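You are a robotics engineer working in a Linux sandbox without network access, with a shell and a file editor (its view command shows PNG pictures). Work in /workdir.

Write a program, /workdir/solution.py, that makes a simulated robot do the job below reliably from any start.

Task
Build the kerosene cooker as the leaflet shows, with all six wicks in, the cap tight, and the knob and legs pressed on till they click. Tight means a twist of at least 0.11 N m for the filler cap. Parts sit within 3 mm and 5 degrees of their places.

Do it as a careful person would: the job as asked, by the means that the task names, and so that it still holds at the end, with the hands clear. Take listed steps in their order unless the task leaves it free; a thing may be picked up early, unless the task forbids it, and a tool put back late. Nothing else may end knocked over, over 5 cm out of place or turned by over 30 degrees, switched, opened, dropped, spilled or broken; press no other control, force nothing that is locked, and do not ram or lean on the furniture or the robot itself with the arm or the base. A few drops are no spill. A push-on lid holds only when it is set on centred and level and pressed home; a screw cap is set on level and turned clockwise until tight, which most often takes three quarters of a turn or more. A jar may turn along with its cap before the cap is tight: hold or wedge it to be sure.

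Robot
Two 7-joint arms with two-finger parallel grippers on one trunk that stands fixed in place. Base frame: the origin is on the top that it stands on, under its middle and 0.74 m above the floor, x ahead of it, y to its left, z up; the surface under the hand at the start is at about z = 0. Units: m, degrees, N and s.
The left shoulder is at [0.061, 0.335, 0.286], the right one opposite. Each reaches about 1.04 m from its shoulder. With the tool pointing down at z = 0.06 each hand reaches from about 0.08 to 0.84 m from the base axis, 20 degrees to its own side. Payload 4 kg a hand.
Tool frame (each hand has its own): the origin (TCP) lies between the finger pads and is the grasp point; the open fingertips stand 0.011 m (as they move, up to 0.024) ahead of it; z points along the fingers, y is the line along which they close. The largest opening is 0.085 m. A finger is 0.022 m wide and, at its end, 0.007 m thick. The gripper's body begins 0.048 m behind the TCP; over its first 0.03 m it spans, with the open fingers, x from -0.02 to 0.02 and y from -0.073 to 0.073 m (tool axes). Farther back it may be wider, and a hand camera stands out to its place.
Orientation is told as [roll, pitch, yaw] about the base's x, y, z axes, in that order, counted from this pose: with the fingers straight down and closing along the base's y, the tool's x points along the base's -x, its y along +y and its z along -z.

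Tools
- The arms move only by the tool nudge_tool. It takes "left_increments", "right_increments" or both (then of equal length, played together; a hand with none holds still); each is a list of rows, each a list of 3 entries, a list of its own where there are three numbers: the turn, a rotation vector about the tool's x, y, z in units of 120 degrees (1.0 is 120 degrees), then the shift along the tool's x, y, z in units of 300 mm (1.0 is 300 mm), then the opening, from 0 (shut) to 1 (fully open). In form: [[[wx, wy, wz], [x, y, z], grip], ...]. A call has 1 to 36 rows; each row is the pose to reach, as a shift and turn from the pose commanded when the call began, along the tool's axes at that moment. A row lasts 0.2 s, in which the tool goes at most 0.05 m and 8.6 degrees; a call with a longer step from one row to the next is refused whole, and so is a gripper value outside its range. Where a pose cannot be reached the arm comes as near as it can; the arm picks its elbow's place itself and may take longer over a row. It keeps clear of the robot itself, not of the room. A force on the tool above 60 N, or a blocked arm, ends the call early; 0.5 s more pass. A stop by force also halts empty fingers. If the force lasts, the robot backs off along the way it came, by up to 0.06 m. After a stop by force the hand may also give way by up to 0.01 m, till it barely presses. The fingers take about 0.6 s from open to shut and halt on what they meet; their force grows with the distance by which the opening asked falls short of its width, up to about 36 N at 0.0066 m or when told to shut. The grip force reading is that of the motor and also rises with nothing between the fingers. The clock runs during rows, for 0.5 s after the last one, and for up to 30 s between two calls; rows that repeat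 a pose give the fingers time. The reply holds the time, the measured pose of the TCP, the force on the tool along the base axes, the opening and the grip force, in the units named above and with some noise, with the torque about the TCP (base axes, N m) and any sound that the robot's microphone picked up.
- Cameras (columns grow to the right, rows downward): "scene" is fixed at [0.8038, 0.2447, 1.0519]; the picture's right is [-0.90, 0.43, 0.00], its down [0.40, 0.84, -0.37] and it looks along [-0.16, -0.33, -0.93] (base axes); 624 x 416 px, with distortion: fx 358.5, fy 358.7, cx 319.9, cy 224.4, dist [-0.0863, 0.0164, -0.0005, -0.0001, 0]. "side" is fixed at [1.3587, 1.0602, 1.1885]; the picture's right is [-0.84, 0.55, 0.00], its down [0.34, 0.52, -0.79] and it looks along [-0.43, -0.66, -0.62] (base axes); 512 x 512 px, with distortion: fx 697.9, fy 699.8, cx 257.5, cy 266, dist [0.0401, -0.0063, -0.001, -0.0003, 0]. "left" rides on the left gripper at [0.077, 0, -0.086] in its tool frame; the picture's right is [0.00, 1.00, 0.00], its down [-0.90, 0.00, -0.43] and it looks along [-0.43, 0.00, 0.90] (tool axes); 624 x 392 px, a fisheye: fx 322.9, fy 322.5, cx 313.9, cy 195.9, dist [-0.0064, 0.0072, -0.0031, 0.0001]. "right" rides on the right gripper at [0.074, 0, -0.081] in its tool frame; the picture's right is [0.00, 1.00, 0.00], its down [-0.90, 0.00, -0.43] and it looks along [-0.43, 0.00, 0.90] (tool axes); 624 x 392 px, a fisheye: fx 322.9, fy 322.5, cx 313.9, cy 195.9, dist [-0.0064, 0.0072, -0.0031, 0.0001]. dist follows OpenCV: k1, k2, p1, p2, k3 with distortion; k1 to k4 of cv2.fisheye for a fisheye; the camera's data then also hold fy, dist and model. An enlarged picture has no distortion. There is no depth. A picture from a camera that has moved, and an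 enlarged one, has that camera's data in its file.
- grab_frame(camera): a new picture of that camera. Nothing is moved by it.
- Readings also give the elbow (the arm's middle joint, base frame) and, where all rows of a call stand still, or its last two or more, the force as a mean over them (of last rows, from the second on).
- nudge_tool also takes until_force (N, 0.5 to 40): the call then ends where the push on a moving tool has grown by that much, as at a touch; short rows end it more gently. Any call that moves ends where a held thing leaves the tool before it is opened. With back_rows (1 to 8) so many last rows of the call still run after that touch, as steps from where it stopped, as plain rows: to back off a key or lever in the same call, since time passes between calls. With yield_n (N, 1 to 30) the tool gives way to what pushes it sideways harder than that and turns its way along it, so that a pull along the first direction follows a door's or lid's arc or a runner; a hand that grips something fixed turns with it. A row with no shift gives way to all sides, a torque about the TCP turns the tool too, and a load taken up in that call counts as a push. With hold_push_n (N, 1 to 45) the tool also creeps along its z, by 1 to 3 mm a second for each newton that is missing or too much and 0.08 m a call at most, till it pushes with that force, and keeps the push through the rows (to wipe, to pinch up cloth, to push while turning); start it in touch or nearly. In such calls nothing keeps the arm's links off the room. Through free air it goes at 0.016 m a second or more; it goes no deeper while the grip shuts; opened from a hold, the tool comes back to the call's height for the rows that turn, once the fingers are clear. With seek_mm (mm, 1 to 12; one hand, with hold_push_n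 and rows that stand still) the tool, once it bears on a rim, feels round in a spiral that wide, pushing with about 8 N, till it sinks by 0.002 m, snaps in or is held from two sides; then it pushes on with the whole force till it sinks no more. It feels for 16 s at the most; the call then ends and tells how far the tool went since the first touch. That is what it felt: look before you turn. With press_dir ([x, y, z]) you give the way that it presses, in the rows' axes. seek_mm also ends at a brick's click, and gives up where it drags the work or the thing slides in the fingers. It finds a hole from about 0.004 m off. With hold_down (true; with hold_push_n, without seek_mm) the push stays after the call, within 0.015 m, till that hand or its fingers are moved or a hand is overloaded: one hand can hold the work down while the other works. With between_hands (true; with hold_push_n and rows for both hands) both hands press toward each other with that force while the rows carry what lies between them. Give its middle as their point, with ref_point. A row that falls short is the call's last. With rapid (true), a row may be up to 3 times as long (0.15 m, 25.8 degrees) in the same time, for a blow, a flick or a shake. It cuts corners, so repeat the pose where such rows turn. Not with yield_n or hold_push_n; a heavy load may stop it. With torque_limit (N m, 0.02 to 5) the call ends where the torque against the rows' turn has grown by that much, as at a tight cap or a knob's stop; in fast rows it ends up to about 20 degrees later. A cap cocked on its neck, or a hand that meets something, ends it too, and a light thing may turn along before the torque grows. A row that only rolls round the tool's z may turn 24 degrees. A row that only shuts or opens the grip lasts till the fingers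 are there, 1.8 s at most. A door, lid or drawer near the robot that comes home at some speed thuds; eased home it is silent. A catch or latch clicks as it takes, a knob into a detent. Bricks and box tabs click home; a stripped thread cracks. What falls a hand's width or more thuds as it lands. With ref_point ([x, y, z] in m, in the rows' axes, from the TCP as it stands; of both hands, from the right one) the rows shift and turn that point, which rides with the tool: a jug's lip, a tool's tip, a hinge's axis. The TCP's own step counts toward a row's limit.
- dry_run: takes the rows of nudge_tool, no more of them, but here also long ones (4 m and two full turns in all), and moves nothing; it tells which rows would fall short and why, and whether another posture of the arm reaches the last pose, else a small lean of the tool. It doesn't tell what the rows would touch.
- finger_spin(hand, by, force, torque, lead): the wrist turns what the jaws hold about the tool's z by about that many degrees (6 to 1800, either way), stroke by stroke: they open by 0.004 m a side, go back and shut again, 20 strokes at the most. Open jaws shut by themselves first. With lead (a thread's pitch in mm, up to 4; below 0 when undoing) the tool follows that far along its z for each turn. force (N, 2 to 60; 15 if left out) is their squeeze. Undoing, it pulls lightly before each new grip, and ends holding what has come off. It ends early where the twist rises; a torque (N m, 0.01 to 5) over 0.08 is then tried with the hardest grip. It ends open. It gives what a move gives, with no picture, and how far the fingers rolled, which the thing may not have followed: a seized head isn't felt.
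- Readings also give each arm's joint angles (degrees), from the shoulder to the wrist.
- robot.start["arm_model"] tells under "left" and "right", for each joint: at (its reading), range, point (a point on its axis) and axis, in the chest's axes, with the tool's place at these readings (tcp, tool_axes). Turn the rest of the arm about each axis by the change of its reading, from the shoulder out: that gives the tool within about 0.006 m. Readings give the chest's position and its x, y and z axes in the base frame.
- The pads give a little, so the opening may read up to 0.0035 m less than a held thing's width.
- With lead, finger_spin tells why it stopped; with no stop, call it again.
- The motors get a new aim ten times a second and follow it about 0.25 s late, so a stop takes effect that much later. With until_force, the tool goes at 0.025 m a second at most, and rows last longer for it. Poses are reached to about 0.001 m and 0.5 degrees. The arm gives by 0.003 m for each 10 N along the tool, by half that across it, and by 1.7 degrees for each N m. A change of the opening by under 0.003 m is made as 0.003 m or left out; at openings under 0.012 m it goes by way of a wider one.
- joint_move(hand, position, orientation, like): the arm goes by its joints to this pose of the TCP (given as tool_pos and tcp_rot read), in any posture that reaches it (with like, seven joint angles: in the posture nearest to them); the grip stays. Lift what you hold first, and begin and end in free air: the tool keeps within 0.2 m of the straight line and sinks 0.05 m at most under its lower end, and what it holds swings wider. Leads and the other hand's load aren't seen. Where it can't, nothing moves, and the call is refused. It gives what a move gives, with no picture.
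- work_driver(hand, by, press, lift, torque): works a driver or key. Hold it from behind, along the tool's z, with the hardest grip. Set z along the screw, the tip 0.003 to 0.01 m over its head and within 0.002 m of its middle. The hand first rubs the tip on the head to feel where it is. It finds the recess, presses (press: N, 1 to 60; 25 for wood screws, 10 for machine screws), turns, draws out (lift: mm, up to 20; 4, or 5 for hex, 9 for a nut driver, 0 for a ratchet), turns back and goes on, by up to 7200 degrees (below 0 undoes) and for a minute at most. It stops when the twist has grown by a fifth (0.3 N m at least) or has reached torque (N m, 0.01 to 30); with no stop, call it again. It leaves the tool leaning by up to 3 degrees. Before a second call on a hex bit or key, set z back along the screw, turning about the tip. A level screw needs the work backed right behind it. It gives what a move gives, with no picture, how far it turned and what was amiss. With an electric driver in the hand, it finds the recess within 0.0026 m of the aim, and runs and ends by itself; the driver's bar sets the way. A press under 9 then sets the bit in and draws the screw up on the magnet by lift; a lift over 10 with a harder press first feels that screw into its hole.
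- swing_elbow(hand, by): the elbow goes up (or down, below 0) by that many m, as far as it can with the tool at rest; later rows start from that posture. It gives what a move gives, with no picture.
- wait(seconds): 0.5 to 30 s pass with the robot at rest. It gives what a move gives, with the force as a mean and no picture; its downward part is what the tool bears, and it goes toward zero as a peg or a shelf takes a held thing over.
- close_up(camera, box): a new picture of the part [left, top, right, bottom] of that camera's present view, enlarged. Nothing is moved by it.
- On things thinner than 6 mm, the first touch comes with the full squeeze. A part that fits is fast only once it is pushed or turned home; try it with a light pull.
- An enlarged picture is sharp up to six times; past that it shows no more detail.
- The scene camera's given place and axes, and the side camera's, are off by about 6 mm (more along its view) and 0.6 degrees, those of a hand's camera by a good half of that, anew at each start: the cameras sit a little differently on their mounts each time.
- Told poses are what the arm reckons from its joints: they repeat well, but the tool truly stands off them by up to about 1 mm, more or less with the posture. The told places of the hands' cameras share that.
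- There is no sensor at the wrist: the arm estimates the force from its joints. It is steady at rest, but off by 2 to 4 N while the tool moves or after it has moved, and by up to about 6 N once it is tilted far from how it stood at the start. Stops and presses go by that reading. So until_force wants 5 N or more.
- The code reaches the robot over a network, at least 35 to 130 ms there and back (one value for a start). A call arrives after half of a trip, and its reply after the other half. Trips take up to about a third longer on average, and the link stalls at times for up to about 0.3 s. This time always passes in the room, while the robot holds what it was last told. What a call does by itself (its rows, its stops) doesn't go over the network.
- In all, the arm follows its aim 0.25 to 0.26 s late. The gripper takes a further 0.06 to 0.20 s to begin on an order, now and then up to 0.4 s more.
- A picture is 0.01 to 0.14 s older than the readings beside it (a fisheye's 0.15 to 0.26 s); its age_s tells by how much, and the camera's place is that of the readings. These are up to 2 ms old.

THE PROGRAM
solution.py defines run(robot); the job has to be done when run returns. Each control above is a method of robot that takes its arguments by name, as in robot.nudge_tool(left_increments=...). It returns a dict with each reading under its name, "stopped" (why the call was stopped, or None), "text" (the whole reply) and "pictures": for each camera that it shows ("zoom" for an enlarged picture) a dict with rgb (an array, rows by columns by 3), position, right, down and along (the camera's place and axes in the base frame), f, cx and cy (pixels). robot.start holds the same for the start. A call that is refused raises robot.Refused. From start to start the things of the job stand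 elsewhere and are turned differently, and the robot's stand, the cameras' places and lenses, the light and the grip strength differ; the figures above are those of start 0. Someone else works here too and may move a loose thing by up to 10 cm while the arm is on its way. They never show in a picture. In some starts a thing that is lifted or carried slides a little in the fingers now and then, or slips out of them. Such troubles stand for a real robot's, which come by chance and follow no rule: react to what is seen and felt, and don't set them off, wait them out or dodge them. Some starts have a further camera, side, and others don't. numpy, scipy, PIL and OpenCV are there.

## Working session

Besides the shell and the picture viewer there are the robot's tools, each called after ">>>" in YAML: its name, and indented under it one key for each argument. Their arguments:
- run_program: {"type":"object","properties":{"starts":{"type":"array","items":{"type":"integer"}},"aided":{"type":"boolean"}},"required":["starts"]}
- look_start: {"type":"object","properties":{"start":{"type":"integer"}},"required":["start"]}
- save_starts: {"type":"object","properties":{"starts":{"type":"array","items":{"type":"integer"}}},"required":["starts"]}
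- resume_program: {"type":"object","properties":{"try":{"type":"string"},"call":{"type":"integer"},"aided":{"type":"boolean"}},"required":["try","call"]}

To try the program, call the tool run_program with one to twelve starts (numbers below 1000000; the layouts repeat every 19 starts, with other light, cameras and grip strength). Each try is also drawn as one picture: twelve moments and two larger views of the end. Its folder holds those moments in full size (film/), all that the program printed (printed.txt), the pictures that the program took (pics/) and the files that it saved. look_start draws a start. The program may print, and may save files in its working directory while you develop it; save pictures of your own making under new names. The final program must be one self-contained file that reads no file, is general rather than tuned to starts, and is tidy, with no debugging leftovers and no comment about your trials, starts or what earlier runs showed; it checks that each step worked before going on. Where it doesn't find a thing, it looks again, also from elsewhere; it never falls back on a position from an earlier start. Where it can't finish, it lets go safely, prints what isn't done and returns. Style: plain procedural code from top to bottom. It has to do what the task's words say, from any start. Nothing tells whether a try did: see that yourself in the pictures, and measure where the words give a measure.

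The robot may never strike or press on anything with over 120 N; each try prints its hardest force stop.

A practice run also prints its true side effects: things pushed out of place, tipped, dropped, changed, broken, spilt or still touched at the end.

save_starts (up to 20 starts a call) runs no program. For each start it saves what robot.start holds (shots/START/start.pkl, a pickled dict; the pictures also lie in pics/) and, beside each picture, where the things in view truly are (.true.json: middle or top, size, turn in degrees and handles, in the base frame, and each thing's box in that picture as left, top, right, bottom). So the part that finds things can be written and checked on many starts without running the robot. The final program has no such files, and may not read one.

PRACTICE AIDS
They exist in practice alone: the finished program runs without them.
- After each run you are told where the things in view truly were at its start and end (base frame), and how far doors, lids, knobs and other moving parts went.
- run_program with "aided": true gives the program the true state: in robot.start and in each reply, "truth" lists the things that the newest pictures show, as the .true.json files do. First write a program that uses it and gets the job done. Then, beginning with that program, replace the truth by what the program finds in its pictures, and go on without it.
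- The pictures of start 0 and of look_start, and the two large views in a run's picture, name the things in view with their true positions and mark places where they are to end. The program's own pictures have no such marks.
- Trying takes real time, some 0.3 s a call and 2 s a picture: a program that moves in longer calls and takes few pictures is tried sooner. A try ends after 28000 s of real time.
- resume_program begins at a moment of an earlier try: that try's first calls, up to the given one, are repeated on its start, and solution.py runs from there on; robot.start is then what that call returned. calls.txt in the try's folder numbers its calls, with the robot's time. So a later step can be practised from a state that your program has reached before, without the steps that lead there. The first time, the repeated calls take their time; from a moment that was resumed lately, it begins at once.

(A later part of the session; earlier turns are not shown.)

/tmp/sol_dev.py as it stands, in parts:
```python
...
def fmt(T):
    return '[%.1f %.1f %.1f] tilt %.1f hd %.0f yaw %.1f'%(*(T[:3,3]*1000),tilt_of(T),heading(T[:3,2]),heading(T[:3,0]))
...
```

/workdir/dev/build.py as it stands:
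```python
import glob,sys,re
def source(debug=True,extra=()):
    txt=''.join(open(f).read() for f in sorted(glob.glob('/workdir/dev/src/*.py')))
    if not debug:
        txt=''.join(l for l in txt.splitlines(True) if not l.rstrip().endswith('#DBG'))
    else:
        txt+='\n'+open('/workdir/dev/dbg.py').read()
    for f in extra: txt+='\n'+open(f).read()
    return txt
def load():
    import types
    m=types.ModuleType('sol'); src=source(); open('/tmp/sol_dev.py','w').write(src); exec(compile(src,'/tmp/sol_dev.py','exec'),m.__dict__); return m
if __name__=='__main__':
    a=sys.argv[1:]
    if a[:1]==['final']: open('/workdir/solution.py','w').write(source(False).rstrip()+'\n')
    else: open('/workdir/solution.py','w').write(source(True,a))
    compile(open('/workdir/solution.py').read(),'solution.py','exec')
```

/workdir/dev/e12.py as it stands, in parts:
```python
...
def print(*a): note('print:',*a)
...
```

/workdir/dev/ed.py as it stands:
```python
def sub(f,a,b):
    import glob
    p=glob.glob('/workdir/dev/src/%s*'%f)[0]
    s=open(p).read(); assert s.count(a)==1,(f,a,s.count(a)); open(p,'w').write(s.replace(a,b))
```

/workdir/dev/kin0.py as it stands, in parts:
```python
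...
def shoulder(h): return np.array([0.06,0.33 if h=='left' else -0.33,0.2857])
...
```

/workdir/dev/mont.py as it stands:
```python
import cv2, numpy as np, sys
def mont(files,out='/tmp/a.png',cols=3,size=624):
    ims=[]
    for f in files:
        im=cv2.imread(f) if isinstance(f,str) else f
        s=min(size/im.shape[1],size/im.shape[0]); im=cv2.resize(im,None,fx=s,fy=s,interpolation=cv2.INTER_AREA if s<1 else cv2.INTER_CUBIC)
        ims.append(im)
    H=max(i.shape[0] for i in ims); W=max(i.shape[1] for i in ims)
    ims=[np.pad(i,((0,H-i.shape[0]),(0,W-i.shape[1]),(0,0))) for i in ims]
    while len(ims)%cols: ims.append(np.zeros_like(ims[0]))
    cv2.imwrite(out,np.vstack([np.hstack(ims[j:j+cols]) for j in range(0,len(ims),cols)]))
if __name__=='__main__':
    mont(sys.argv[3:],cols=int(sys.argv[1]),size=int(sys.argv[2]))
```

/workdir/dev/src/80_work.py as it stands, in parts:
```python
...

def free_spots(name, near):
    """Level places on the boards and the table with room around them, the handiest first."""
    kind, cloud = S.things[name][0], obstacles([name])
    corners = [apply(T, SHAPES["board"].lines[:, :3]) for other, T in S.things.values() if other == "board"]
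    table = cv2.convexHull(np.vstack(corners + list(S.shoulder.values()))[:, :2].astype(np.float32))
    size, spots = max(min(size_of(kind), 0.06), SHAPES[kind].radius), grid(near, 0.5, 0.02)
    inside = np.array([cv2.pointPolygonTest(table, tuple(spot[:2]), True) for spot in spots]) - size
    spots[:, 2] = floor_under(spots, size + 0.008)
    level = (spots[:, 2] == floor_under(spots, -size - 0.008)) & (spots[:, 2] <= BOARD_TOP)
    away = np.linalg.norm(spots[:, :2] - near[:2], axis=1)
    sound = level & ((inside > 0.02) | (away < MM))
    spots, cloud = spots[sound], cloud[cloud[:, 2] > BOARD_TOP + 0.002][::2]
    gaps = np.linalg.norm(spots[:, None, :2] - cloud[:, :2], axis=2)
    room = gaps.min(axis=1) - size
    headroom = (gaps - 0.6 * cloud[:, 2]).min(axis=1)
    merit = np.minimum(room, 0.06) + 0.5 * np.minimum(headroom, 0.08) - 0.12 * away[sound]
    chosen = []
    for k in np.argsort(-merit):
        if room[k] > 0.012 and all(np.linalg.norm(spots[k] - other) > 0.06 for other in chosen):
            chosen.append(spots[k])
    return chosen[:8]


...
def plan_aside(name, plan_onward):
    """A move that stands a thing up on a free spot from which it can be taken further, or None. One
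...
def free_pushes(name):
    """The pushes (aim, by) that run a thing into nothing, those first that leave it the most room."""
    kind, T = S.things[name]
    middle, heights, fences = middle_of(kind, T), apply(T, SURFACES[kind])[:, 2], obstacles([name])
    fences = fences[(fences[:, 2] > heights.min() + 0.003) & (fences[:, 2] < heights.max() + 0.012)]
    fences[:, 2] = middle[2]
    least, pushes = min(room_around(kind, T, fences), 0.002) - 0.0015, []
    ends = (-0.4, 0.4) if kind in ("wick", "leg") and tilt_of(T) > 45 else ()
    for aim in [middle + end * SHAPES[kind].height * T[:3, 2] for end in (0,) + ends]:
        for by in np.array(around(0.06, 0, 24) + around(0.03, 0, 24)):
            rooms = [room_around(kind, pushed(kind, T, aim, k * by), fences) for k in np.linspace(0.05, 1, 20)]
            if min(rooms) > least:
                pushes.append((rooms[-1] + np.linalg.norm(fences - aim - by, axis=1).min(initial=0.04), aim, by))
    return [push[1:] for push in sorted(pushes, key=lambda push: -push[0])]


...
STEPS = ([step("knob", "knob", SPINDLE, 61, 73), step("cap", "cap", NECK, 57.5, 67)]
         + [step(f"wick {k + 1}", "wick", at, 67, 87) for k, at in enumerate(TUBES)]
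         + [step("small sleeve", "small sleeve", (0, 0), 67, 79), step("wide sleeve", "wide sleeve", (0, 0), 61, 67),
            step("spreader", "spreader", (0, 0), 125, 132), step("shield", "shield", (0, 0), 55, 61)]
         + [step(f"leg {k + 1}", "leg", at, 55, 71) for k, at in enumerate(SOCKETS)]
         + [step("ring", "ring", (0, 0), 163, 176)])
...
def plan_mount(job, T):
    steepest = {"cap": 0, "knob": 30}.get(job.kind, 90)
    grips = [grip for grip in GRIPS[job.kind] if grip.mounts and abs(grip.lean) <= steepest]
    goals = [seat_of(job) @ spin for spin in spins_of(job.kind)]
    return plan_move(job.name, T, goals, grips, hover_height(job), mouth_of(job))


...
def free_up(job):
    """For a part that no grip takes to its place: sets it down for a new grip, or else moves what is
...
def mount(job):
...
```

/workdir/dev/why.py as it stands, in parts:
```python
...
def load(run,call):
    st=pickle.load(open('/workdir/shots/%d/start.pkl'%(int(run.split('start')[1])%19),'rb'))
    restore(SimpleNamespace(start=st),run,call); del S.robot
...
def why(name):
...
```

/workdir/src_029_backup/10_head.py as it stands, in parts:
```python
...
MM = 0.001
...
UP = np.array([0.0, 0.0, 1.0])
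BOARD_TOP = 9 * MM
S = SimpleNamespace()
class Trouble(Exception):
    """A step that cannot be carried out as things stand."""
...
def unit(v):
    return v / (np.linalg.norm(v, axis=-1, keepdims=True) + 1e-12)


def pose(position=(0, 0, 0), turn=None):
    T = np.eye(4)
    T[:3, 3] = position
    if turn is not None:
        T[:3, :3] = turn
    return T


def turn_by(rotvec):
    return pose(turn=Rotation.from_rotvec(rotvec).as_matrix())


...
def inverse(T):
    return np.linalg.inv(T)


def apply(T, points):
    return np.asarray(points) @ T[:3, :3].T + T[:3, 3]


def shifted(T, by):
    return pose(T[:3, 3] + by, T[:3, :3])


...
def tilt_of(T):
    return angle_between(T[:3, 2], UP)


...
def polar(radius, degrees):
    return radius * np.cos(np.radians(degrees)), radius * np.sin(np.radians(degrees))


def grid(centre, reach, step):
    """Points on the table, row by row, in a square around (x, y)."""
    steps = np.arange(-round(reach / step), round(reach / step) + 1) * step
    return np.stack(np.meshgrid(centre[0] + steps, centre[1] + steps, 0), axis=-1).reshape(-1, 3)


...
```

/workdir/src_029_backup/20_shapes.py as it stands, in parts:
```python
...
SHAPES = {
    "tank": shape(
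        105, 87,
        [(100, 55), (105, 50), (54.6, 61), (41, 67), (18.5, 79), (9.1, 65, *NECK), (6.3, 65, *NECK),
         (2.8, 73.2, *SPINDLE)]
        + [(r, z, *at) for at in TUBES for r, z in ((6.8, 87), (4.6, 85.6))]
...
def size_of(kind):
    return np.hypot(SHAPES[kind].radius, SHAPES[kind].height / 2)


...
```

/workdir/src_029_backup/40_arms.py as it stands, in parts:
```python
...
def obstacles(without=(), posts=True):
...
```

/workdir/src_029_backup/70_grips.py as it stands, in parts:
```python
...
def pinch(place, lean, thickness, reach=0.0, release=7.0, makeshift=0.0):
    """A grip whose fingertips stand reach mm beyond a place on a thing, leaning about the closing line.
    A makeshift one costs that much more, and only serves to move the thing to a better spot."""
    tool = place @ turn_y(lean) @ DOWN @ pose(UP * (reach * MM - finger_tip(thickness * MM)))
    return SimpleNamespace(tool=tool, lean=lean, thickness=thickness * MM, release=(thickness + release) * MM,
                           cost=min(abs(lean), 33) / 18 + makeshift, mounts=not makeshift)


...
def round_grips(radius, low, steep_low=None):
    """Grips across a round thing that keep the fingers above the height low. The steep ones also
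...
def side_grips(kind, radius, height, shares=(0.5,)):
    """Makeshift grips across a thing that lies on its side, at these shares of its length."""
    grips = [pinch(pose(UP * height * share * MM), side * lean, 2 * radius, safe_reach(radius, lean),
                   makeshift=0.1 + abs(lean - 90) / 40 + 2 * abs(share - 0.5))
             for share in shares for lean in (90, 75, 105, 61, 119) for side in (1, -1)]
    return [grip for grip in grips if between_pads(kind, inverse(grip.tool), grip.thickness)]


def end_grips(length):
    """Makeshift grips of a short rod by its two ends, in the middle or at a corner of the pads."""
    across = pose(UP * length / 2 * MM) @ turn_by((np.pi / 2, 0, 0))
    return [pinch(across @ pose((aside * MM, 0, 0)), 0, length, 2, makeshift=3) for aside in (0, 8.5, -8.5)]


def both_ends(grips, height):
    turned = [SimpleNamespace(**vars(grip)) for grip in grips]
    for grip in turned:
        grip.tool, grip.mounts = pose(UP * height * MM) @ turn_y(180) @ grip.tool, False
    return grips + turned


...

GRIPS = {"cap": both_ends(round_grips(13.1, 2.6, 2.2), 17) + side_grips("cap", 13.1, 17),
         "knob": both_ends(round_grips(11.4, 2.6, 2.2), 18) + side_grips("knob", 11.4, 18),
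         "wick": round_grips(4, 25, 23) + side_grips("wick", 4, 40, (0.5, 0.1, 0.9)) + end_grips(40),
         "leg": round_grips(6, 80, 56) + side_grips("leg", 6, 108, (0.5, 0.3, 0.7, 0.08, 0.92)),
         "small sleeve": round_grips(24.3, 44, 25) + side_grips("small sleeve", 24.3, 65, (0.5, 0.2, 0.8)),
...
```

```bash
cd /workdir; ls runs/029_start73 runs/029_start73/pics | head -100 | tr '\n' ' '; cat runs/029_start73/printed.txt; cat runs/029_start73/calls.txt | cut -c1-100 | paste - - - | column -t | head -40
```

```text
runs/029_start73: calls.txt film film.png pics printed.txt solution.py  runs/029_start73/pics: 000_left.json 000_left.png 000_right.json 000_right.png 000_scene.json 000_scene.png 000_side.json 000_side.png 007_zoom.json 007_zoom.png 010_zoom.json 010_zoom.png 012_zoom.json 012_zoom.png 015_zoom.json 015_zoom.png 019_zoom.json 019_zoom.png 022_zoom.json 022_zoom.png 024_zoom.json 024_zoom.png 028_zoom.json 028_zoom.png 031_zoom.json 031_zoom.png 033_zoom.json 033_zoom.png 036_zoom.json 036_zoom.png 040_zoom.json 040_zoom.png 042_zoom.json 042_zoom.png 045_zoom.json 045_zoom.png 047_zoom.json 047_zoom.png 059_zoom.json 059_zoom.png 061_zoom.json 061_zoom.png 064_zoom.json 064_zoom.png 066_zoom.json 066_zoom.png 070_zoom.json 070_zoom.png 072_zoom.json 072_zoom.png 075_zoom.json 075_zoom.png 077_zoom.json 077_zoom.png 079_zoom.json 079_zoom.png 082_zoom.json 082_zoom.png 086_zoom.json 086_zoom.png 088_zoom.json 088_zoom.png 091_zoom.json 091_zoom.png 094_zoom.json 094_zoom.png 096_zoom.json 096_zoom.png 099_zoom.json 099_zoom.png 104_zoom.json 104_zoom.png 106_zoom.json 106_zoom.png 109_zoom.json 109_zoom.png 111_zoom.json 111_zoom.png 113_zoom.json 113_zoom.png 115_zoom.json 115_zoom.png 118_zoom.json 118_zoom.png 120_zoom.json 120_zoom.png 122_zoom.json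 122_zoom.png 124_zoom.json 124_zoom.png 126_zoom.json the knob is not where it was
stopped: there is no way to grip the knob; not done: knob, cap, wick 1, wick 2, wick 3, wick 4, wick 5, wick 6, small sleeve, wide sleeve, spreader, shield, leg 1, leg 2, leg 3, ringbash: column: command not found
```

View /workdir/runs/029_start73/film.png

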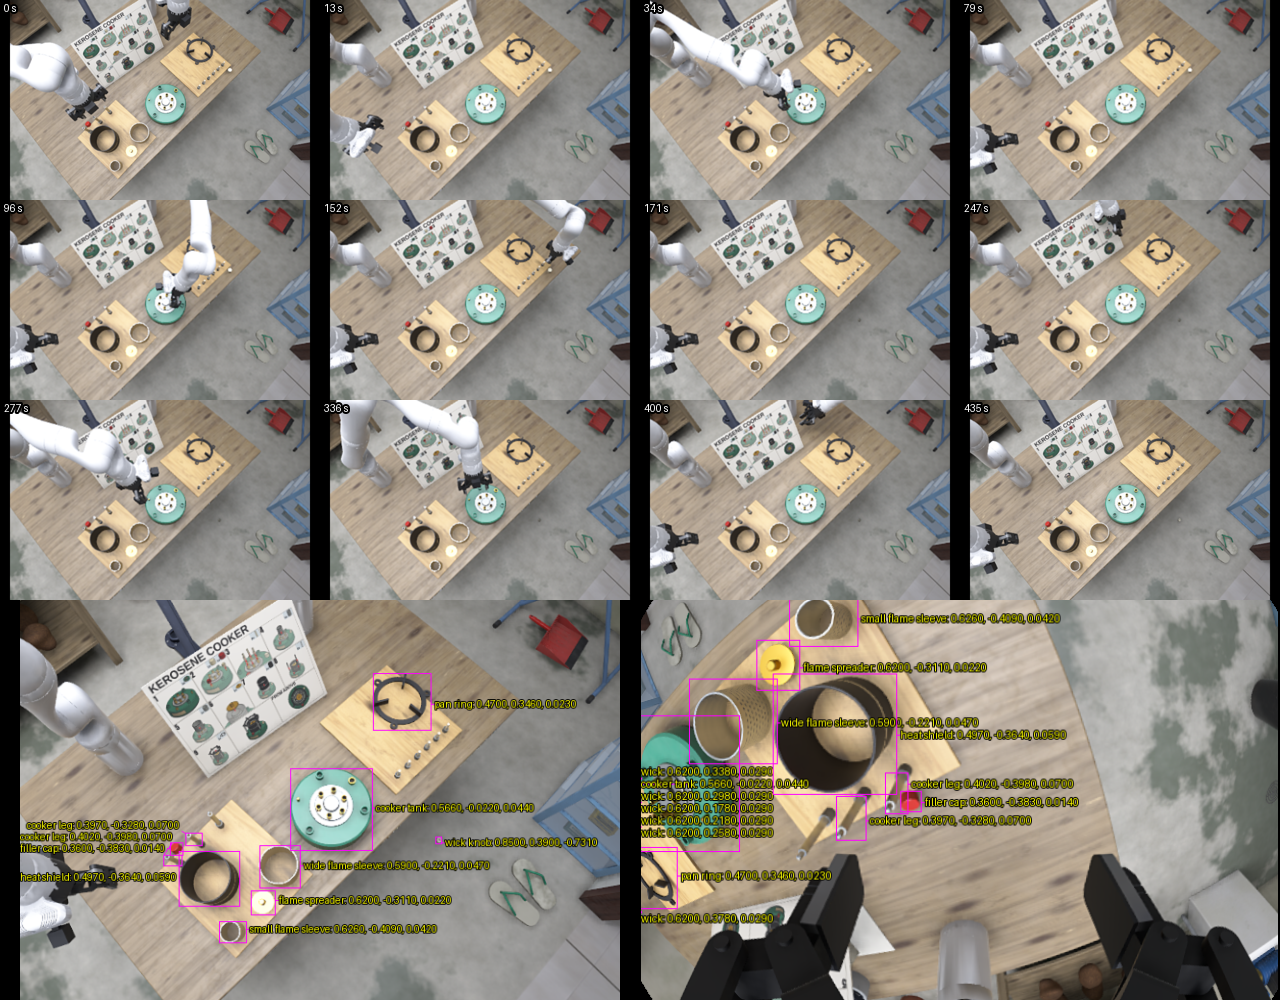

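```bash
cd /workdir; sed -n 28,56p runs/029_start73/calls.txt | paste - - - ; cd runs/029_start73/pics; python3 /workdir/dev/mont.py 3 420 033_zoom.png 036_zoom.png 040_zoom.png 042_zoom.png 045_zoom.png 047_zoom.png 059_zoom.png 061_zoom.png 064_zoom.png; cat 047_zoom.json | head -c 700; ls ../film
```

```text
28 98.9 s swing_elbow	29 102.1 s nudge_tool	30 102.2 s close_up
31 105.2 s nudge_tool	32 105.3 s close_up	33 121.6 s nudge_tool
34 121.7 s close_up	35 125.4 s nudge_tool	36 125.5 s close_up
37 152.5 s nudge_tool	38 155.9 s nudge_tool	39 161.3 s nudge_tool
40 162.9 s nudge_tool	41 164.5 s nudge_tool	42 166.8 s nudge_tool
43 170.8 s joint_move	44 174.4 s nudge_tool	45 174.5 s close_up
46 177.6 s nudge_tool	47 177.7 s close_up	48 194.0 s nudge_tool
49 194.1 s close_up	50 197.1 s nudge_tool	51 197.2 s close_up
52 232.8 s nudge_tool	53 236.1 s nudge_tool	54 236.2 s close_up
55 239.9 s nudge_tool	56 240.0 s close_up	
{"position": [0.6102, 0.4888, 0.1984], "right": [-0.8637, -0.504, -0.0024], "down": [-0.4743, 0.8142, -0.335], "along": [0.1707, -0.2882, -0.9423], "f": 1900.3, "cx": 276.1, "cy": 776.6, "age_s": 0.172}00_0s.png
01_13s.png
02_34s.png
03_79s.png
04_96s.png
05_152s.png
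06_171s.png
07_247s.png
08_277s.png
09_336s.png
10_400s.png
11_435s.png
```

View /tmp/a.png

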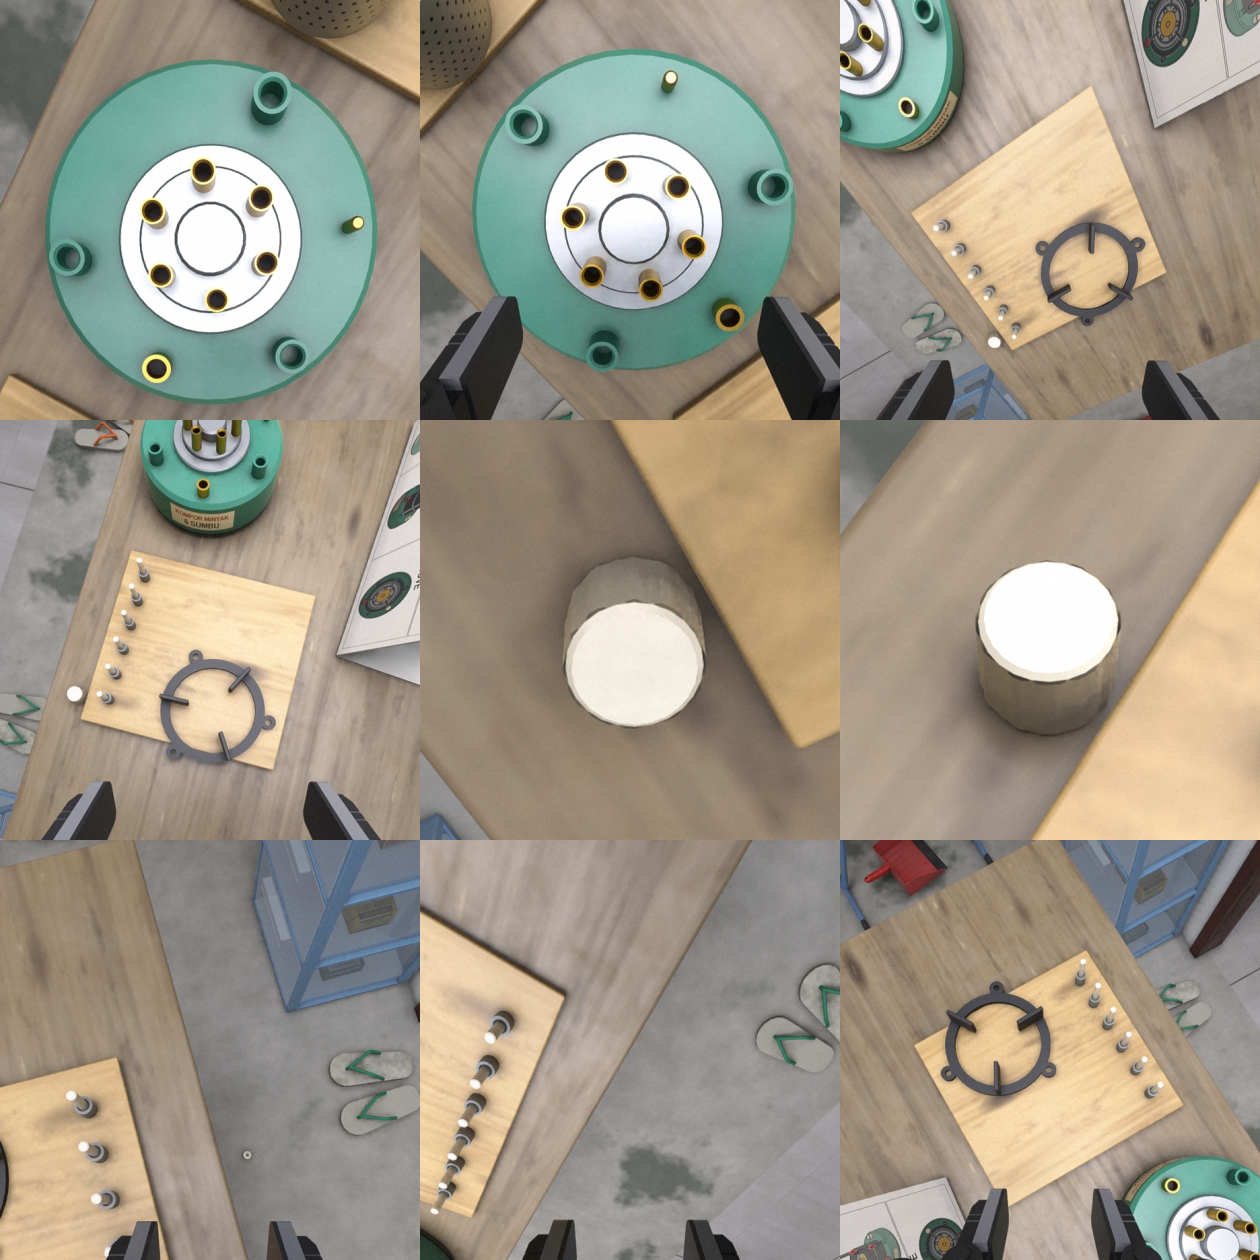

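```bash
cd /workdir/dev; cat why.py | head -40; grep -E "knob|board|wick " ../runs/022_start35/notes.txt | head -12 | cut -c1-150; cat rnd.py | head -60
```

```text
import build,sys,time,pickle,collections; M=build.load(); globals().update(M.__dict__)
M.note=lambda *a: None
def load(run,call):
    st=pickle.load(open('/workdir/shots/%d/start.pkl'%(int(run.split('start')[1])%19),'rb'))
    restore(SimpleNamespace(start=st),run,call); del S.robot
def reasons(hand,tools,width,cloud,above):
    c=collections.Counter()
    for T in tools:
        if abs(T[2,1])>=.2 or T[2,2]>=-.45: continue
        j=posture(hand,T)
        if j is None or posture(hand,shifted(T,UP*above)) is None: c['reach']+=1; continue
        gap,floor=hand_clearance(T,width,cloud)
        if floor<.8*MM: c['floor%.0f'%(floor/MM)]+=1
        elif gap<1.2*MM: c['gap']+=1
        elif arm_clearance(hand,j,cloud)<.015: c['arm']+=1
        elif lift_needed(T,hand_boxes(width),cloud[cloud[:,2]>T[2,3]-.01],.7*MM)>0: c['over']+=1
        else: c['OK']+=1
    return dict(c)
def why(name):
    kind,T=S.things[name]; cloud=obstacles([name]); job=[j for j in STEPS if j.name==name][0]
    print(name,fmt(T),'tank',fmt(S.things['tank'][1]))
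    ends=[T,end_for_end(kind,T)] if kind=='wick' else [T]
    starts=[level_sideways(kind,e)@s for e in ends for s in spins_of(kind)]
    for g in GRIPS[kind]:
        out=[]
        for h in HANDS:
            p=reasons(h,[s@g.tool for s in starts],min(g.thickness+.007,OPEN),cloud,HOVER)
            if p: out.append('%s pick %s place %s'%(h[0],p,reasons(h,[seat_of(job)@s@g.tool for s in spins_of(kind)],g.release,cloud,hover_height(job))))
        if out: print('  lean',g.lean,g.mounts,' | '.join(out))
if sys.argv[0].endswith('why.py'):
    import re
    for a in sys.argv[1:]:
        run,name=a.split(':'); name=name.replace('_',' ')
        call=[int(l[1:].split()[0]) for l in open('/workdir/runs/'+run+'/notes.txt') if 'FAILED '+name in l][0]
        load(run,call); why(name)
[33 t102 r249 v12] wick 0.509 0.621 [-113.4 -2.1 9.3] tilt 0.0 hd -151 yaw 0.0
[33 t102 r271 v12] knob 0.829 [668.9 383.6 0.0] tilt 0.0 hd -145 yaw -0.0
[37 t118 r295 v14] examine knob 0.837 0.723 [670.0 382.9 -0.0] tilt 0.1 hd -4 yaw 0.0
[37 t118 r295 v14] bore knob 1 0.002 0.886
[37 t118 r296 v14] take knob left lean 0 True cost 2.359
[39 t127 r307 v15] bore knob 1 0.007 0.893
[39 t127 r307 v15] look knob 0.757 [670.0 382.9 0.1] tilt 0.1 hd -97 yaw 175.5 [-0.   0.   0.1]
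[58 t165 r366 v18] seat knob 0.754 [-1.5  0.1  0.7] 0.682
[137 t460 r856 v38] take wick 1 left lean 0 True cost 0.713
[139 t463 r863 v39] look wick 1 0.751 [620.1 377.1 9.0] tilt 0.0 hd -165 yaw 165.0 [ 1.1 -0.4 -0. ]
[151 t483 r903 v42] seat wick 1 0.71 [-0.1 -0.   0.2] 0.102
[151 t483 r903 v42] take wick 2 left lean 0 True cost 0.715
import build,sys,time,glob,pickle; M=sys.modules["why"].M if "why" in sys.modules else build.load(); globals().update(M.__dict__)
M.note=lambda *a: None
NOM={'small sleeve':('right',110,-95),'wide sleeve':('right',-10,85),'shield':('right',-15,-75),'spreader':('right',120,10),'cap':('right',130,105),'ring':('left',-45,-30),'knob':('left',50,120)}
def layout(seed):
    rng=np.random.default_rng(seed)
    n=rng.choice([0,1,2,4,5,9,11,13,15,16,17,18])
    st=pickle.load(open('/workdir/shots/%s/start.pkl'%n,'rb')); set_up(SimpleNamespace(start=st)); del S.robot
    th=pickle.load(open('/workdir/dev/things_%s.pkl'%n,'rb'))
    G=np.eye(4)
    if n!=1 and rng.random()<.3:
        c=pose((0.45,0,0)); G=c@turn_z(rng.uniform(-35,35))@inverse(c)
    th={k:(kind,G@T) for k,(kind,T) in th.items() if k not in NOM}
    th['tank']=('tank',th['tank'][1]@turn_z(rng.uniform(0,360)))
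    S.things=th
    fr={}
    for h,row,sg in (('right','leg',1),('left','wick',-1)):
        B=th[h+' board'][1]; c=np.mean([T[:3,3] for k,(kind,T) in th.items() if kind==row],axis=0)
        fr[h]=max((B@turn_z(a) for a in (0,180)),key=lambda U:-sg*apply(inverse(U),c)[0])
    for k in ('shield','wide sleeve','ring','small sleeve','spreader','cap','knob'):
        h,x,y=NOM[k]; f=SHAPES[k]
        for _ in range(500):
            d=rng.normal(0,18,2)
            if rng.random()<.4: d+=polar(rng.uniform(30,250 if f.radius<.02 else 110),rng.uniform(0,360))
            p=np.array([x,y])+d
            if p[0]>175 or abs(p[1])>195 or p[0]<-165: continue
            out=np.abs(p)-(150,140); ax=int(out[1]>out[0]); o=out[ax]; foot={'spreader':20.5,'ring':77}.get(k,f.radius*1000)
            E=fr[h]@pose((*p*MM,0))@turn_z([0 if p[0]>0 else 180,90 if p[1]>0 else -90][ax])
            u=rng.random(); lie=pose(UP*f.radius)@turn_z(rng.uniform(0,360))@turn_y(90)@pose(-UP*f.height/2)
            if o<0: T=E@pose(UP*.009)@turn_z(rng.uniform(0,360))
            elif k in('cap','knob','small sleeve') and o>np.hypot(f.radius,f.height/2)*1000*.9 and u<.7: T=E@(lie if u<.5 or k=='small sleeve' else end_for_end(k,np.eye(4)))
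            elif o>f.radius*1000: T=E@turn_z(rng.uniform(0,360))
            elif o<foot*.6 and k!='ring':
                a=np.degrees(np.arcsin(9/(foot+o)))*(1.0 if k!='spreader' else 1.1); T=E@turn_y(a); T=shifted(T,-UP*apply(T,SURFACES[k])[:,2].min())
            else: continue
            mine=apply(T,SURFACES[k]); cl=obstacles(); cl=cl[cl[:,2]>.0095]
            if any(np.linalg.norm((T-U)[:2,3])<max(SHAPES[kk].radius,f.radius) for kk,U in th.values() if kk not in('board','leaflet')): continue
            if np.linalg.norm(mine[::3,None,:2]-cl[::2,:2],axis=2).min()<.010: continue
            if min(np.linalg.norm(T[:2,3]-S.shoulder[hh][:2]) for hh in HANDS)>.83: continue
            th[k]=(k,T); break
        else: return layout(seed+100000)
    return n
def fake_take(name,plan): S.log.append('%s:aside(%d)'%(name,tilt_of(plan.goal))); S.things[name]=(S.things[name][0],plan.goal)
M.take=fake_take; M.put_down=lambda *a: None
def trial(seed):
    n=layout(seed); S.log=[]; bad=[]; t=time.time()
    for job in STEPS:
        for _ in range(5):
            T=S.things[job.name][1]; plan=plan_mount(job,T)
            if plan: break
            try: M.set_aside(job.name,lambda T: plan_mount(job,T))
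            except Trouble as e: bad.append('%s %s'%(job.name,fmt(T)[:-10])); break
        else: bad.append(job.name+' loop')
        S.things[job.name]=(job.kind,seat_of(job))
    return n,bad,S.log,time.time()-t
if sys.argv[0].endswith('rnd.py'):
    for seed in (range(int(sys.argv[1]),int(sys.argv[2])) if sys.argv[1]!='-' else map(int,sys.argv[2:])):
        n,bad,log,t=trial(seed); print(seed,'base',n,'BAD' if bad else 'ok',bad,log,'%.0fs'%t,flush=True)
```

```bash
cd /workdir/dev; cat > t70.py <<'EOF'
from why import *
load('022_start35',37)
K=S.things['knob'][1]; B=S.things['left board'][1]
print(fmt(K),fmt(B),apply(inverse(B),K[:3,3])/MM)
job=STEPS[0]
for d in (0,1,2,3,4,6):
    S.things['left board']=('board',shifted(B,np.array([d*MM,0,0])))
    t=time.time(); p=plan_mount(job,K); q=None if p else plan_aside('knob',lambda T:plan_mount(job,T))
    print(d,p and (p.grip.lean,round(p.cost,2)),q and (q.grip.lean,round(q.cost,2)),'%.1fs'%(time.time()-t))
S.things['left board']=('board',shifted(B,np.array([3*MM,0,0]))); why('knob')
EOF
PYTHONPATH=.:$PYTHONPATH python3 t70.py | cut -c1-220; nproc; grep -h "board" ../runs/022_start35/notes.txt | head -3
```

```text
[670.0 382.9 -0.0] tilt 0.1 hd -4 yaw 175.5 [505.9 275.0 -0.3] tilt 0.1 hd 38 yaw -179.8 [-164.44085604 -107.33273794    0.47226575]
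0 (0, 2.64) None 0.7s
1 None None 19.3s
2 None None 20.0s
3 None None 18.7s
4 None None 18.1s
6 None None 18.3s
knob [670.0 382.9 -0.0] tilt 0.1 hd -4 yaw 175.5 tank [566.3 -22.1 -0.1] tilt 0.0 hd 0 yaw 96.8
  lean 0 True l pick {'reach': 3, 'floor-6': 21} place {'OK': 21, 'reach': 3} | r pick {'reach': 24} place {'OK': 21, 'reach': 3}
  lean 15 True l pick {'reach': 3, 'floor-0': 4, 'floor-6': 17} place {'OK': 21, 'reach': 3} | r pick {'reach': 24} place {'OK': 20, 'reach': 4}
  lean -15 True l pick {'reach': 2, 'floor-6': 15, 'floor-0': 7} place {'OK': 20, 'arm': 2, 'reach': 2} | r pick {'reach': 24} place {'OK': 22, 'reach': 2}
  lean 28 True l pick {'reach': 10, 'floor-6': 14} place {'OK': 14, 'reach': 7, 'arm': 3} | r pick {'reach': 24} place {'OK': 18, 'reach': 6}
  lean -28 True l pick {'reach': 10, 'floor-6': 14} place {'reach': 7, 'arm': 3, 'OK': 14} | r pick {'reach': 24} place {'OK': 22, 'reach': 2}
  lean 50 True l pick {'reach': 15, 'floor-6': 9} place {'gap': 2, 'reach': 12, 'OK': 9, 'arm': 1} | r pick {'reach': 21, 'floor-6': 3} place {'gap': 4, 'OK': 7, 'reach': 13}
  lean 56 True l pick {'reach': 16, 'floor-7': 8} place {'reach': 15, 'OK': 4, 'arm': 1, 'gap': 4} | r pick {'reach': 21, 'floor-7': 3} place {'gap': 3, 'OK': 5, 'reach': 16}
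  lean 61 True l pick {'reach': 17, 'floor-7': 7} place {'reach': 16, 'OK': 2, 'arm': 2, 'gap': 3, 'floor-0': 1} | r pick {'reach': 21, 'floor-1': 1, 'floor-7': 2} place {'reach': 17, 'gap': 4, 'OK': 3}
  lean -33 True l pick {'reach': 10, 'floor-6': 14} place {'reach': 10, 'OK': 13, 'arm': 1} | r pick {'reach': 24} place {'OK': 22, 'reach': 2}
  lean -40 True l pick {'reach': 12, 'floor0': 1, 'floor-6': 11} place {'reach': 11, 'OK': 12, 'arm': 1} | r pick {'reach': 24} place {'OK': 16, 'gap': 2, 'reach': 6}
  lean 61 False l pick {'reach': 17, 'floor-12': 7} place {'reach': 16, 'gap': 4, 'OK': 1, 'arm': 2, 'floor-6': 1} | r pick {'reach': 21, 'floor-6': 1, 'floor-12': 2} place {'reach': 18, 'gap': 4, 'OK': 2}
  lean -61 False l pick {'reach': 13, 'floor-41': 6, 'floor-32': 5} place {'reach': 12, 'floor-33': 2, 'floor-26': 2, 'floor-6': 1, 'gap': 4, 'OK': 1, 'arm': 2} | r pick {'reach': 21, 'floor-41': 3} place {'gap': 8, 'rea
2
```

```bash
cd /workdir/dev; cat > /tmp/p.py <<'EOF'
from ed import sub
sub('70','''def end_grips(length):
    """Makeshift grips of a short rod by its two ends, in the middle or at a corner of the pads."""
    across = pose(UP * length / 2 * MM) @ turn_by((np.pi / 2, 0, 0))
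    return [pinch(across @ pose((aside * MM, 0, 0)), 0, length, 2, makeshift=3) for aside in (0, 8.5, -8.5)]
''','''def end_grips(length, reach, asides=(0,), leans=(0,)):
    """Makeshift grips of a short lying thing by its two ends, in the middle or at a corner of the pads."""
    across = pose(UP * length / 2 * MM) @ turn_by((np.pi / 2, 0, 0))
    return [pinch(across @ pose((aside * MM, 0, 0)), lean, length, reach - abs(lean) / 5, makeshift=3 + abs(aside) / 10)
            for aside in asides for lean in leans]


def small_grips(radius, height):
    """Grips for the cap or the knob. Some makeshift ones keep the fingers above a board's edge beside it."""
    high = [pinch(pose(UP * (BOARD_TOP + (1.7 + polar(11, abs(lean))[1]) * MM)), lean, 2 * radius, makeshift=1)
            for lean in (0, 10, -10)]
    return (both_ends(round_grips(radius, 2.6, 2.2) + high, height)
            + side_grips("cap" if height < 17.5 else "knob", radius, height) + end_grips(height, 0, leans=(0, 15, -15)))
''')
sub('70','''GRIPS = {"cap": both_ends(round_grips(13.1, 2.6, 2.2), 17) + side_grips("cap", 13.1, 17),
         "knob": both_ends(round_grips(11.4, 2.6, 2.2), 18) + side_grips("knob", 11.4, 18),
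         "wick": round_grips(4, 25, 23) + side_grips("wick", 4, 40, (0.5, 0.1, 0.9)) + end_grips(40),
''','''GRIPS = {"cap": small_grips("cap", 13.1, 17), "knob": small_grips("knob", 11.4, 18),
         "wick": round_grips(4, 25, 23) + side_grips("wick", 4, 40, (0.5, 0.1, 0.9)) + end_grips(40, 2, (0, 8.5, -8.5)),
''')
sub('70','def small_grips(radius, height):','def small_grips(kind, radius, height):')
sub('70','''    return (both_ends(round_grips(radius, 2.6, 2.2) + high, height)
            + side_grips("cap" if height < 17.5 else "knob", radius, height) + end_grips(height, 0, leans=(0, 15, -15)))
''','''    return (both_ends(round_grips(radius, 2.6, 2.2) + high, height) + side_grips(kind, radius, height)
            + end_grips(height, 0, leans=(0, 15, -15)))
''')
sub('80','''def free_spots(name, near):
    """Level places on the boards and the table with room around them, the handiest first."""
    kind, cloud = S.things[name][0], obstacles([name])
    corners = [apply(T, SHAPES["board"].lines[:, :3]) for other, T in S.things.values() if other == "board"]
    table = cv2.convexHull(np.vstack(corners + list(S.shoulder.values()))[:, :2].astype(np.float32))
    size, spots = max(min(size_of(kind), 0.06), SHAPES[kind].radius), grid(near, 0.5, 0.02)
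    inside = np.array([cv2.pointPolygonTest(table, tuple(spot[:2]), True) for spot in spots]) - size
''','''def inland(points):
    """How far points lie inside the stretch between the boards and the arms, which is sure to be table."""
    corners = [apply(T, SHAPES["board"].lines[:, :3]) for kind, T in S.things.values() if kind == "board"]
    table = cv2.convexHull(np.vstack(corners + list(S.shoulder.values()))[:, :2].astype(np.float32))
    return np.array([cv2.pointPolygonTest(table, tuple(point[:2]), True) for point in points])


def free_spots(name, near):
    """Level places on the boards and the table with room around them, the handiest first."""
    kind, cloud = S.things[name][0], obstacles([name])
    size, spots = max(min(size_of(kind), 0.06), SHAPES[kind].radius), grid(near, 0.5, 0.02)
    inside = inland(spots) - size
''')
sub('80','''    """The pushes (aim, by) that run a thing into nothing, those first that leave it the most room."""''',
'''    """The pushes (aim, by) that run a thing into nothing and not toward the table's edge, those first
    that leave it the most room."""''')
sub('80','''            if min(rooms) > least:
''','''            now, rolled_on = inland([middle, middle + 0.12 * unit(by)])
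            if min(rooms) > least and rolled_on > min(now + 0.01, 0.02):
''')
EOF
PYTHONPATH=. python3 /tmp/p.py; python3 lint.py; PYTHONPATH=.:$PYTHONPATH python3 t70.py | head -7 | cut -c1-200
cat > t71.py <<'EOF'
from why import *
import glob,re
def fake_take(name,plan): S.log.append('aside(%s t%d l%d c%.1f)'%(name if name!=S.cur else '',tilt_of(plan.goal),plan.grip.lean,plan.grip.cost)); S.things[name]=(S.things[name][0],plan.goal)
M.take=fake_take; M.put_down=lambda *a: None
def no_shove(name): raise Trouble('shove')
M.shove=no_shove
def solve(job):
    S.log=[]; S.cur=job.name
    for _ in range(5):
        plan=plan_mount(job,S.things[job.name][1])
        if plan: S.log.append('mount(l%d c%.1f)'%(plan.grip.lean,plan.cost)); return True
        try: M.free_up(job)
        except Again: pass
        except Trouble: return False
    return False
if __name__=='__main__':
  for n in map(int,sys.argv[1:]):
    run=[r.split('/')[-1] for r in sorted(glob.glob('/workdir/runs/02[124]_start*')) if int(r.split('start')[1])%19==n][-1]
    L=open('/workdir/runs/'+run+'/notes.txt').read().split('\n')
    for job in STEPS:
        if job.kind in('wick','leg'): continue
        calls=[int(l[1:].split()[0]) for l in L if ' look '+job.name+' ' in l]
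        if not calls: continue
        load(run,calls[0]); S.shunned=[]
        kind,T=S.things[job.name]
        if tilt_of(T)<3 and T[2,3]>.006 and kind!='ring': continue
        base=dict(S.things); seen=collections.Counter(); t=time.time()
        for dx,dy in ((2.5,2.5),(-2.5,2.5),(2.5,-2.5),(-2.5,-2.5)):
            S.things={k:(kk,shifted(U,np.array([dx,dy,0])*MM) if kk=='board' else U) for k,(kk,U) in base.items()}
            ok=solve(job); seen[('' if ok else 'FAIL ')+re.sub(r' c[\d.]+\)$',')',' '.join(S.log))]+=1
        print(n,job.name,'z%.0f t%.0f'%(T[2,3]/MM,tilt_of(T)),dict(seen),'%.0fs'%(time.time()-t),flush=True)
EOF
(OMP_NUM_THREADS=1 PYTHONPATH=.:$PYTHONPATH timeout 420 python3 t71.py 16 10 14 2 4 6 9 17 0 > /tmp/o1 2>&1 &) ; OMP_NUM_THREADS=1 PYTHONPATH=.:$PYTHONPATH timeout 420 python3 t71.py 11 13 15 18 1 3 5 7 8 12 > /tmp/o2 2>&1; sleep 15; cat /tmp/o1 /tmp/o2 | cut -c1-260
```

```text
undefined set()
2097 lines
[670.0 382.9 -0.0] tilt 0.1 hd -4 yaw 175.5 [505.9 275.0 -0.3] tilt 0.1 hd 38 yaw -179.8 [-164.44085604 -107.33273794    0.47226575]
0 (0, 2.64) None 0.6s
1 None (-10, 2.15) 6.4s
2 None (-10, 2.07) 6.0s
3 None (-10, 2.04) 6.0s
4 None (-10, 2.0) 6.4s
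6 None (-10, 1.93) 6.3s
16 knob z0 t0 {'aside( t0 l-10 c1.6) mount(l0)': 2, 'mount(l0)': 2} 15s
11 knob z6 t28 {'mount(l0)': 4} 1s
11 ring z10 t0 {'mount(l0)': 4} 0s
13 knob z12 t90 {'aside( t0 l-40 c1.8) mount(l0)': 4} 18s
Traceback (most recent call last):
  File "/workdir/dev/t71.py", line 25, in <module>
    kind,T=S.things[job.name]
           ~~~~~~~~^^^^^^^^^^
KeyError: 'small sleeve'
```

```bash
cd /workdir/dev; pkill -f t71.py; cat > /tmp/p.py <<'EOF'
from ed import sub
sub('70','''    high = [pinch(pose(UP * (BOARD_TOP + (1.7 + polar(11, abs(lean))[1]) * MM)), lean, 2 * radius, makeshift=1)
            for lean in (0, 10, -10)]
''','''    high = [pinch(pose(UP * tips * MM), lean, 2 * radius, makeshift=tips / 8)
            for lean, tips in ((0, 10.7), (15, 8.2), (-15, 8.2), (10, 12.6), (-10, 12.6))]
''')
EOF
PYTHONPATH=. python3 /tmp/p.py; sed -i "s/if ' look '+job.name+' ' in l\]/if ' take '+job.name+' ' in l]/" t71.py; sed -i "s/load(run,calls\[0\]); S.shunned=\[\]/load(run,calls[0]); S.shunned=[]\n        if job.name not in S.things: continue/" t71.py
OMP_NUM_THREADS=1 PYTHONPATH=.:$PYTHONPATH timeout 400 python3 t71.py 16 10 14 2 4 6 9 17 0 > /tmp/o1 2>&1 & OMP_NUM_THREADS=1 PYTHONPATH=.:$PYTHONPATH timeout 400 python3 t71.py 11 13 15 18 1 3 5 7 8 12 > /tmp/o2 2>&1; wait; cat /tmp/o1 /tmp/o2 | cut -c1-260
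```

```text
16 knob z-0 t0 {'aside( t0 l0 c1.3) mount(l0)': 2, 'mount(l0)': 2} 18s
16 cap z7 t30 {'aside( t0 l28 c1.6) mount(l0)': 2, 'aside( t0 l-28 c1.6) mount(l0)': 2} 19s
16 ring z9 t0 {'mount(l0)': 4} 0s
10 knob z12 t90 {'aside( t90 l90 c1.9) aside( t0 l-40 c1.8) mount(l0)': 4} 91s
10 ring z9 t0 {'mount(l0)': 4} 0s
14 knob z12 t90 {'aside( t90 l90 c1.9) aside( t0 l-33 c1.8) mount(l0)': 4} 90s
14 ring z9 t0 {'mount(l0)': 4} 0s
2 knob z12 t90 {'aside( t0 l-40 c1.8) mount(l0)': 4} 16s
2 cap z6 t27 {'mount(l0)': 4} 1s
2 small sleeve z7 t16 {'mount(l-15)': 4} 1s
2 ring z9 t0 {'mount(l0)': 4} 0s
4 cap z6 t28 {'aside( t0 l15 c0.8) mount(l0)': 4} 26s
4 small sleeve z8 t20 {'mount(l0)': 4} 0s
4 ring z9 t0 {'mount(l0)': 4} 0s
6 knob z12 t90 {'aside( t0 l-40 c1.8) mount(l0)': 4} 15s
6 ring z9 t0 {'mount(l0)': 4} 0s
11 knob z4 t23 {'mount(l15)': 2, 'mount(l0)': 2} 1s
11 ring z9 t0 {'mount(l0)': 4} 0s
13 knob z12 t90 {'aside( t0 l-40 c1.8) mount(l0)': 4} 18s
13 spreader z8 t23 {'mount(l28)': 4} 3s
13 ring z9 t0 {'mount(l0)': 4} 0s
15 cap z6 t27 {'mount(l0)': 4} 1s
15 spreader z10 t28 {'mount(l28)': 4} 2s
15 ring z9 t0 {'mount(l0)': 4} 0s
1 knob z4 t20 {'mount(l0)': 3, 'mount(l-28)': 1} 2s
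1 spreader z10 t30 {'mount(l52)': 4} 1s
1 ring z9 t0 {'mount(l0)': 4} 1s
3 ring z9 t0 {'mount(l0)': 4} 0s
5 spreader z8 t23 {'mount(l28)': 4} 2s
5 ring z9 t0 {'mount(l0)': 4} 0s
7 small sleeve z6 t15 {'mount(l-15)': 4} 1s
7 ring z9 t0 {'mount(l0)': 4} 0s
8 ring z9 t0 {'mount(l0)': 4} 0s
12 knob z9 t10 {'mount(l15)': 2, 'mount(l0)': 2} 1s
12 shield z7 t7 {'mount(l0)': 4} 4s
12 ring z9 t0 {'mount(l0)': 4} 0s
```

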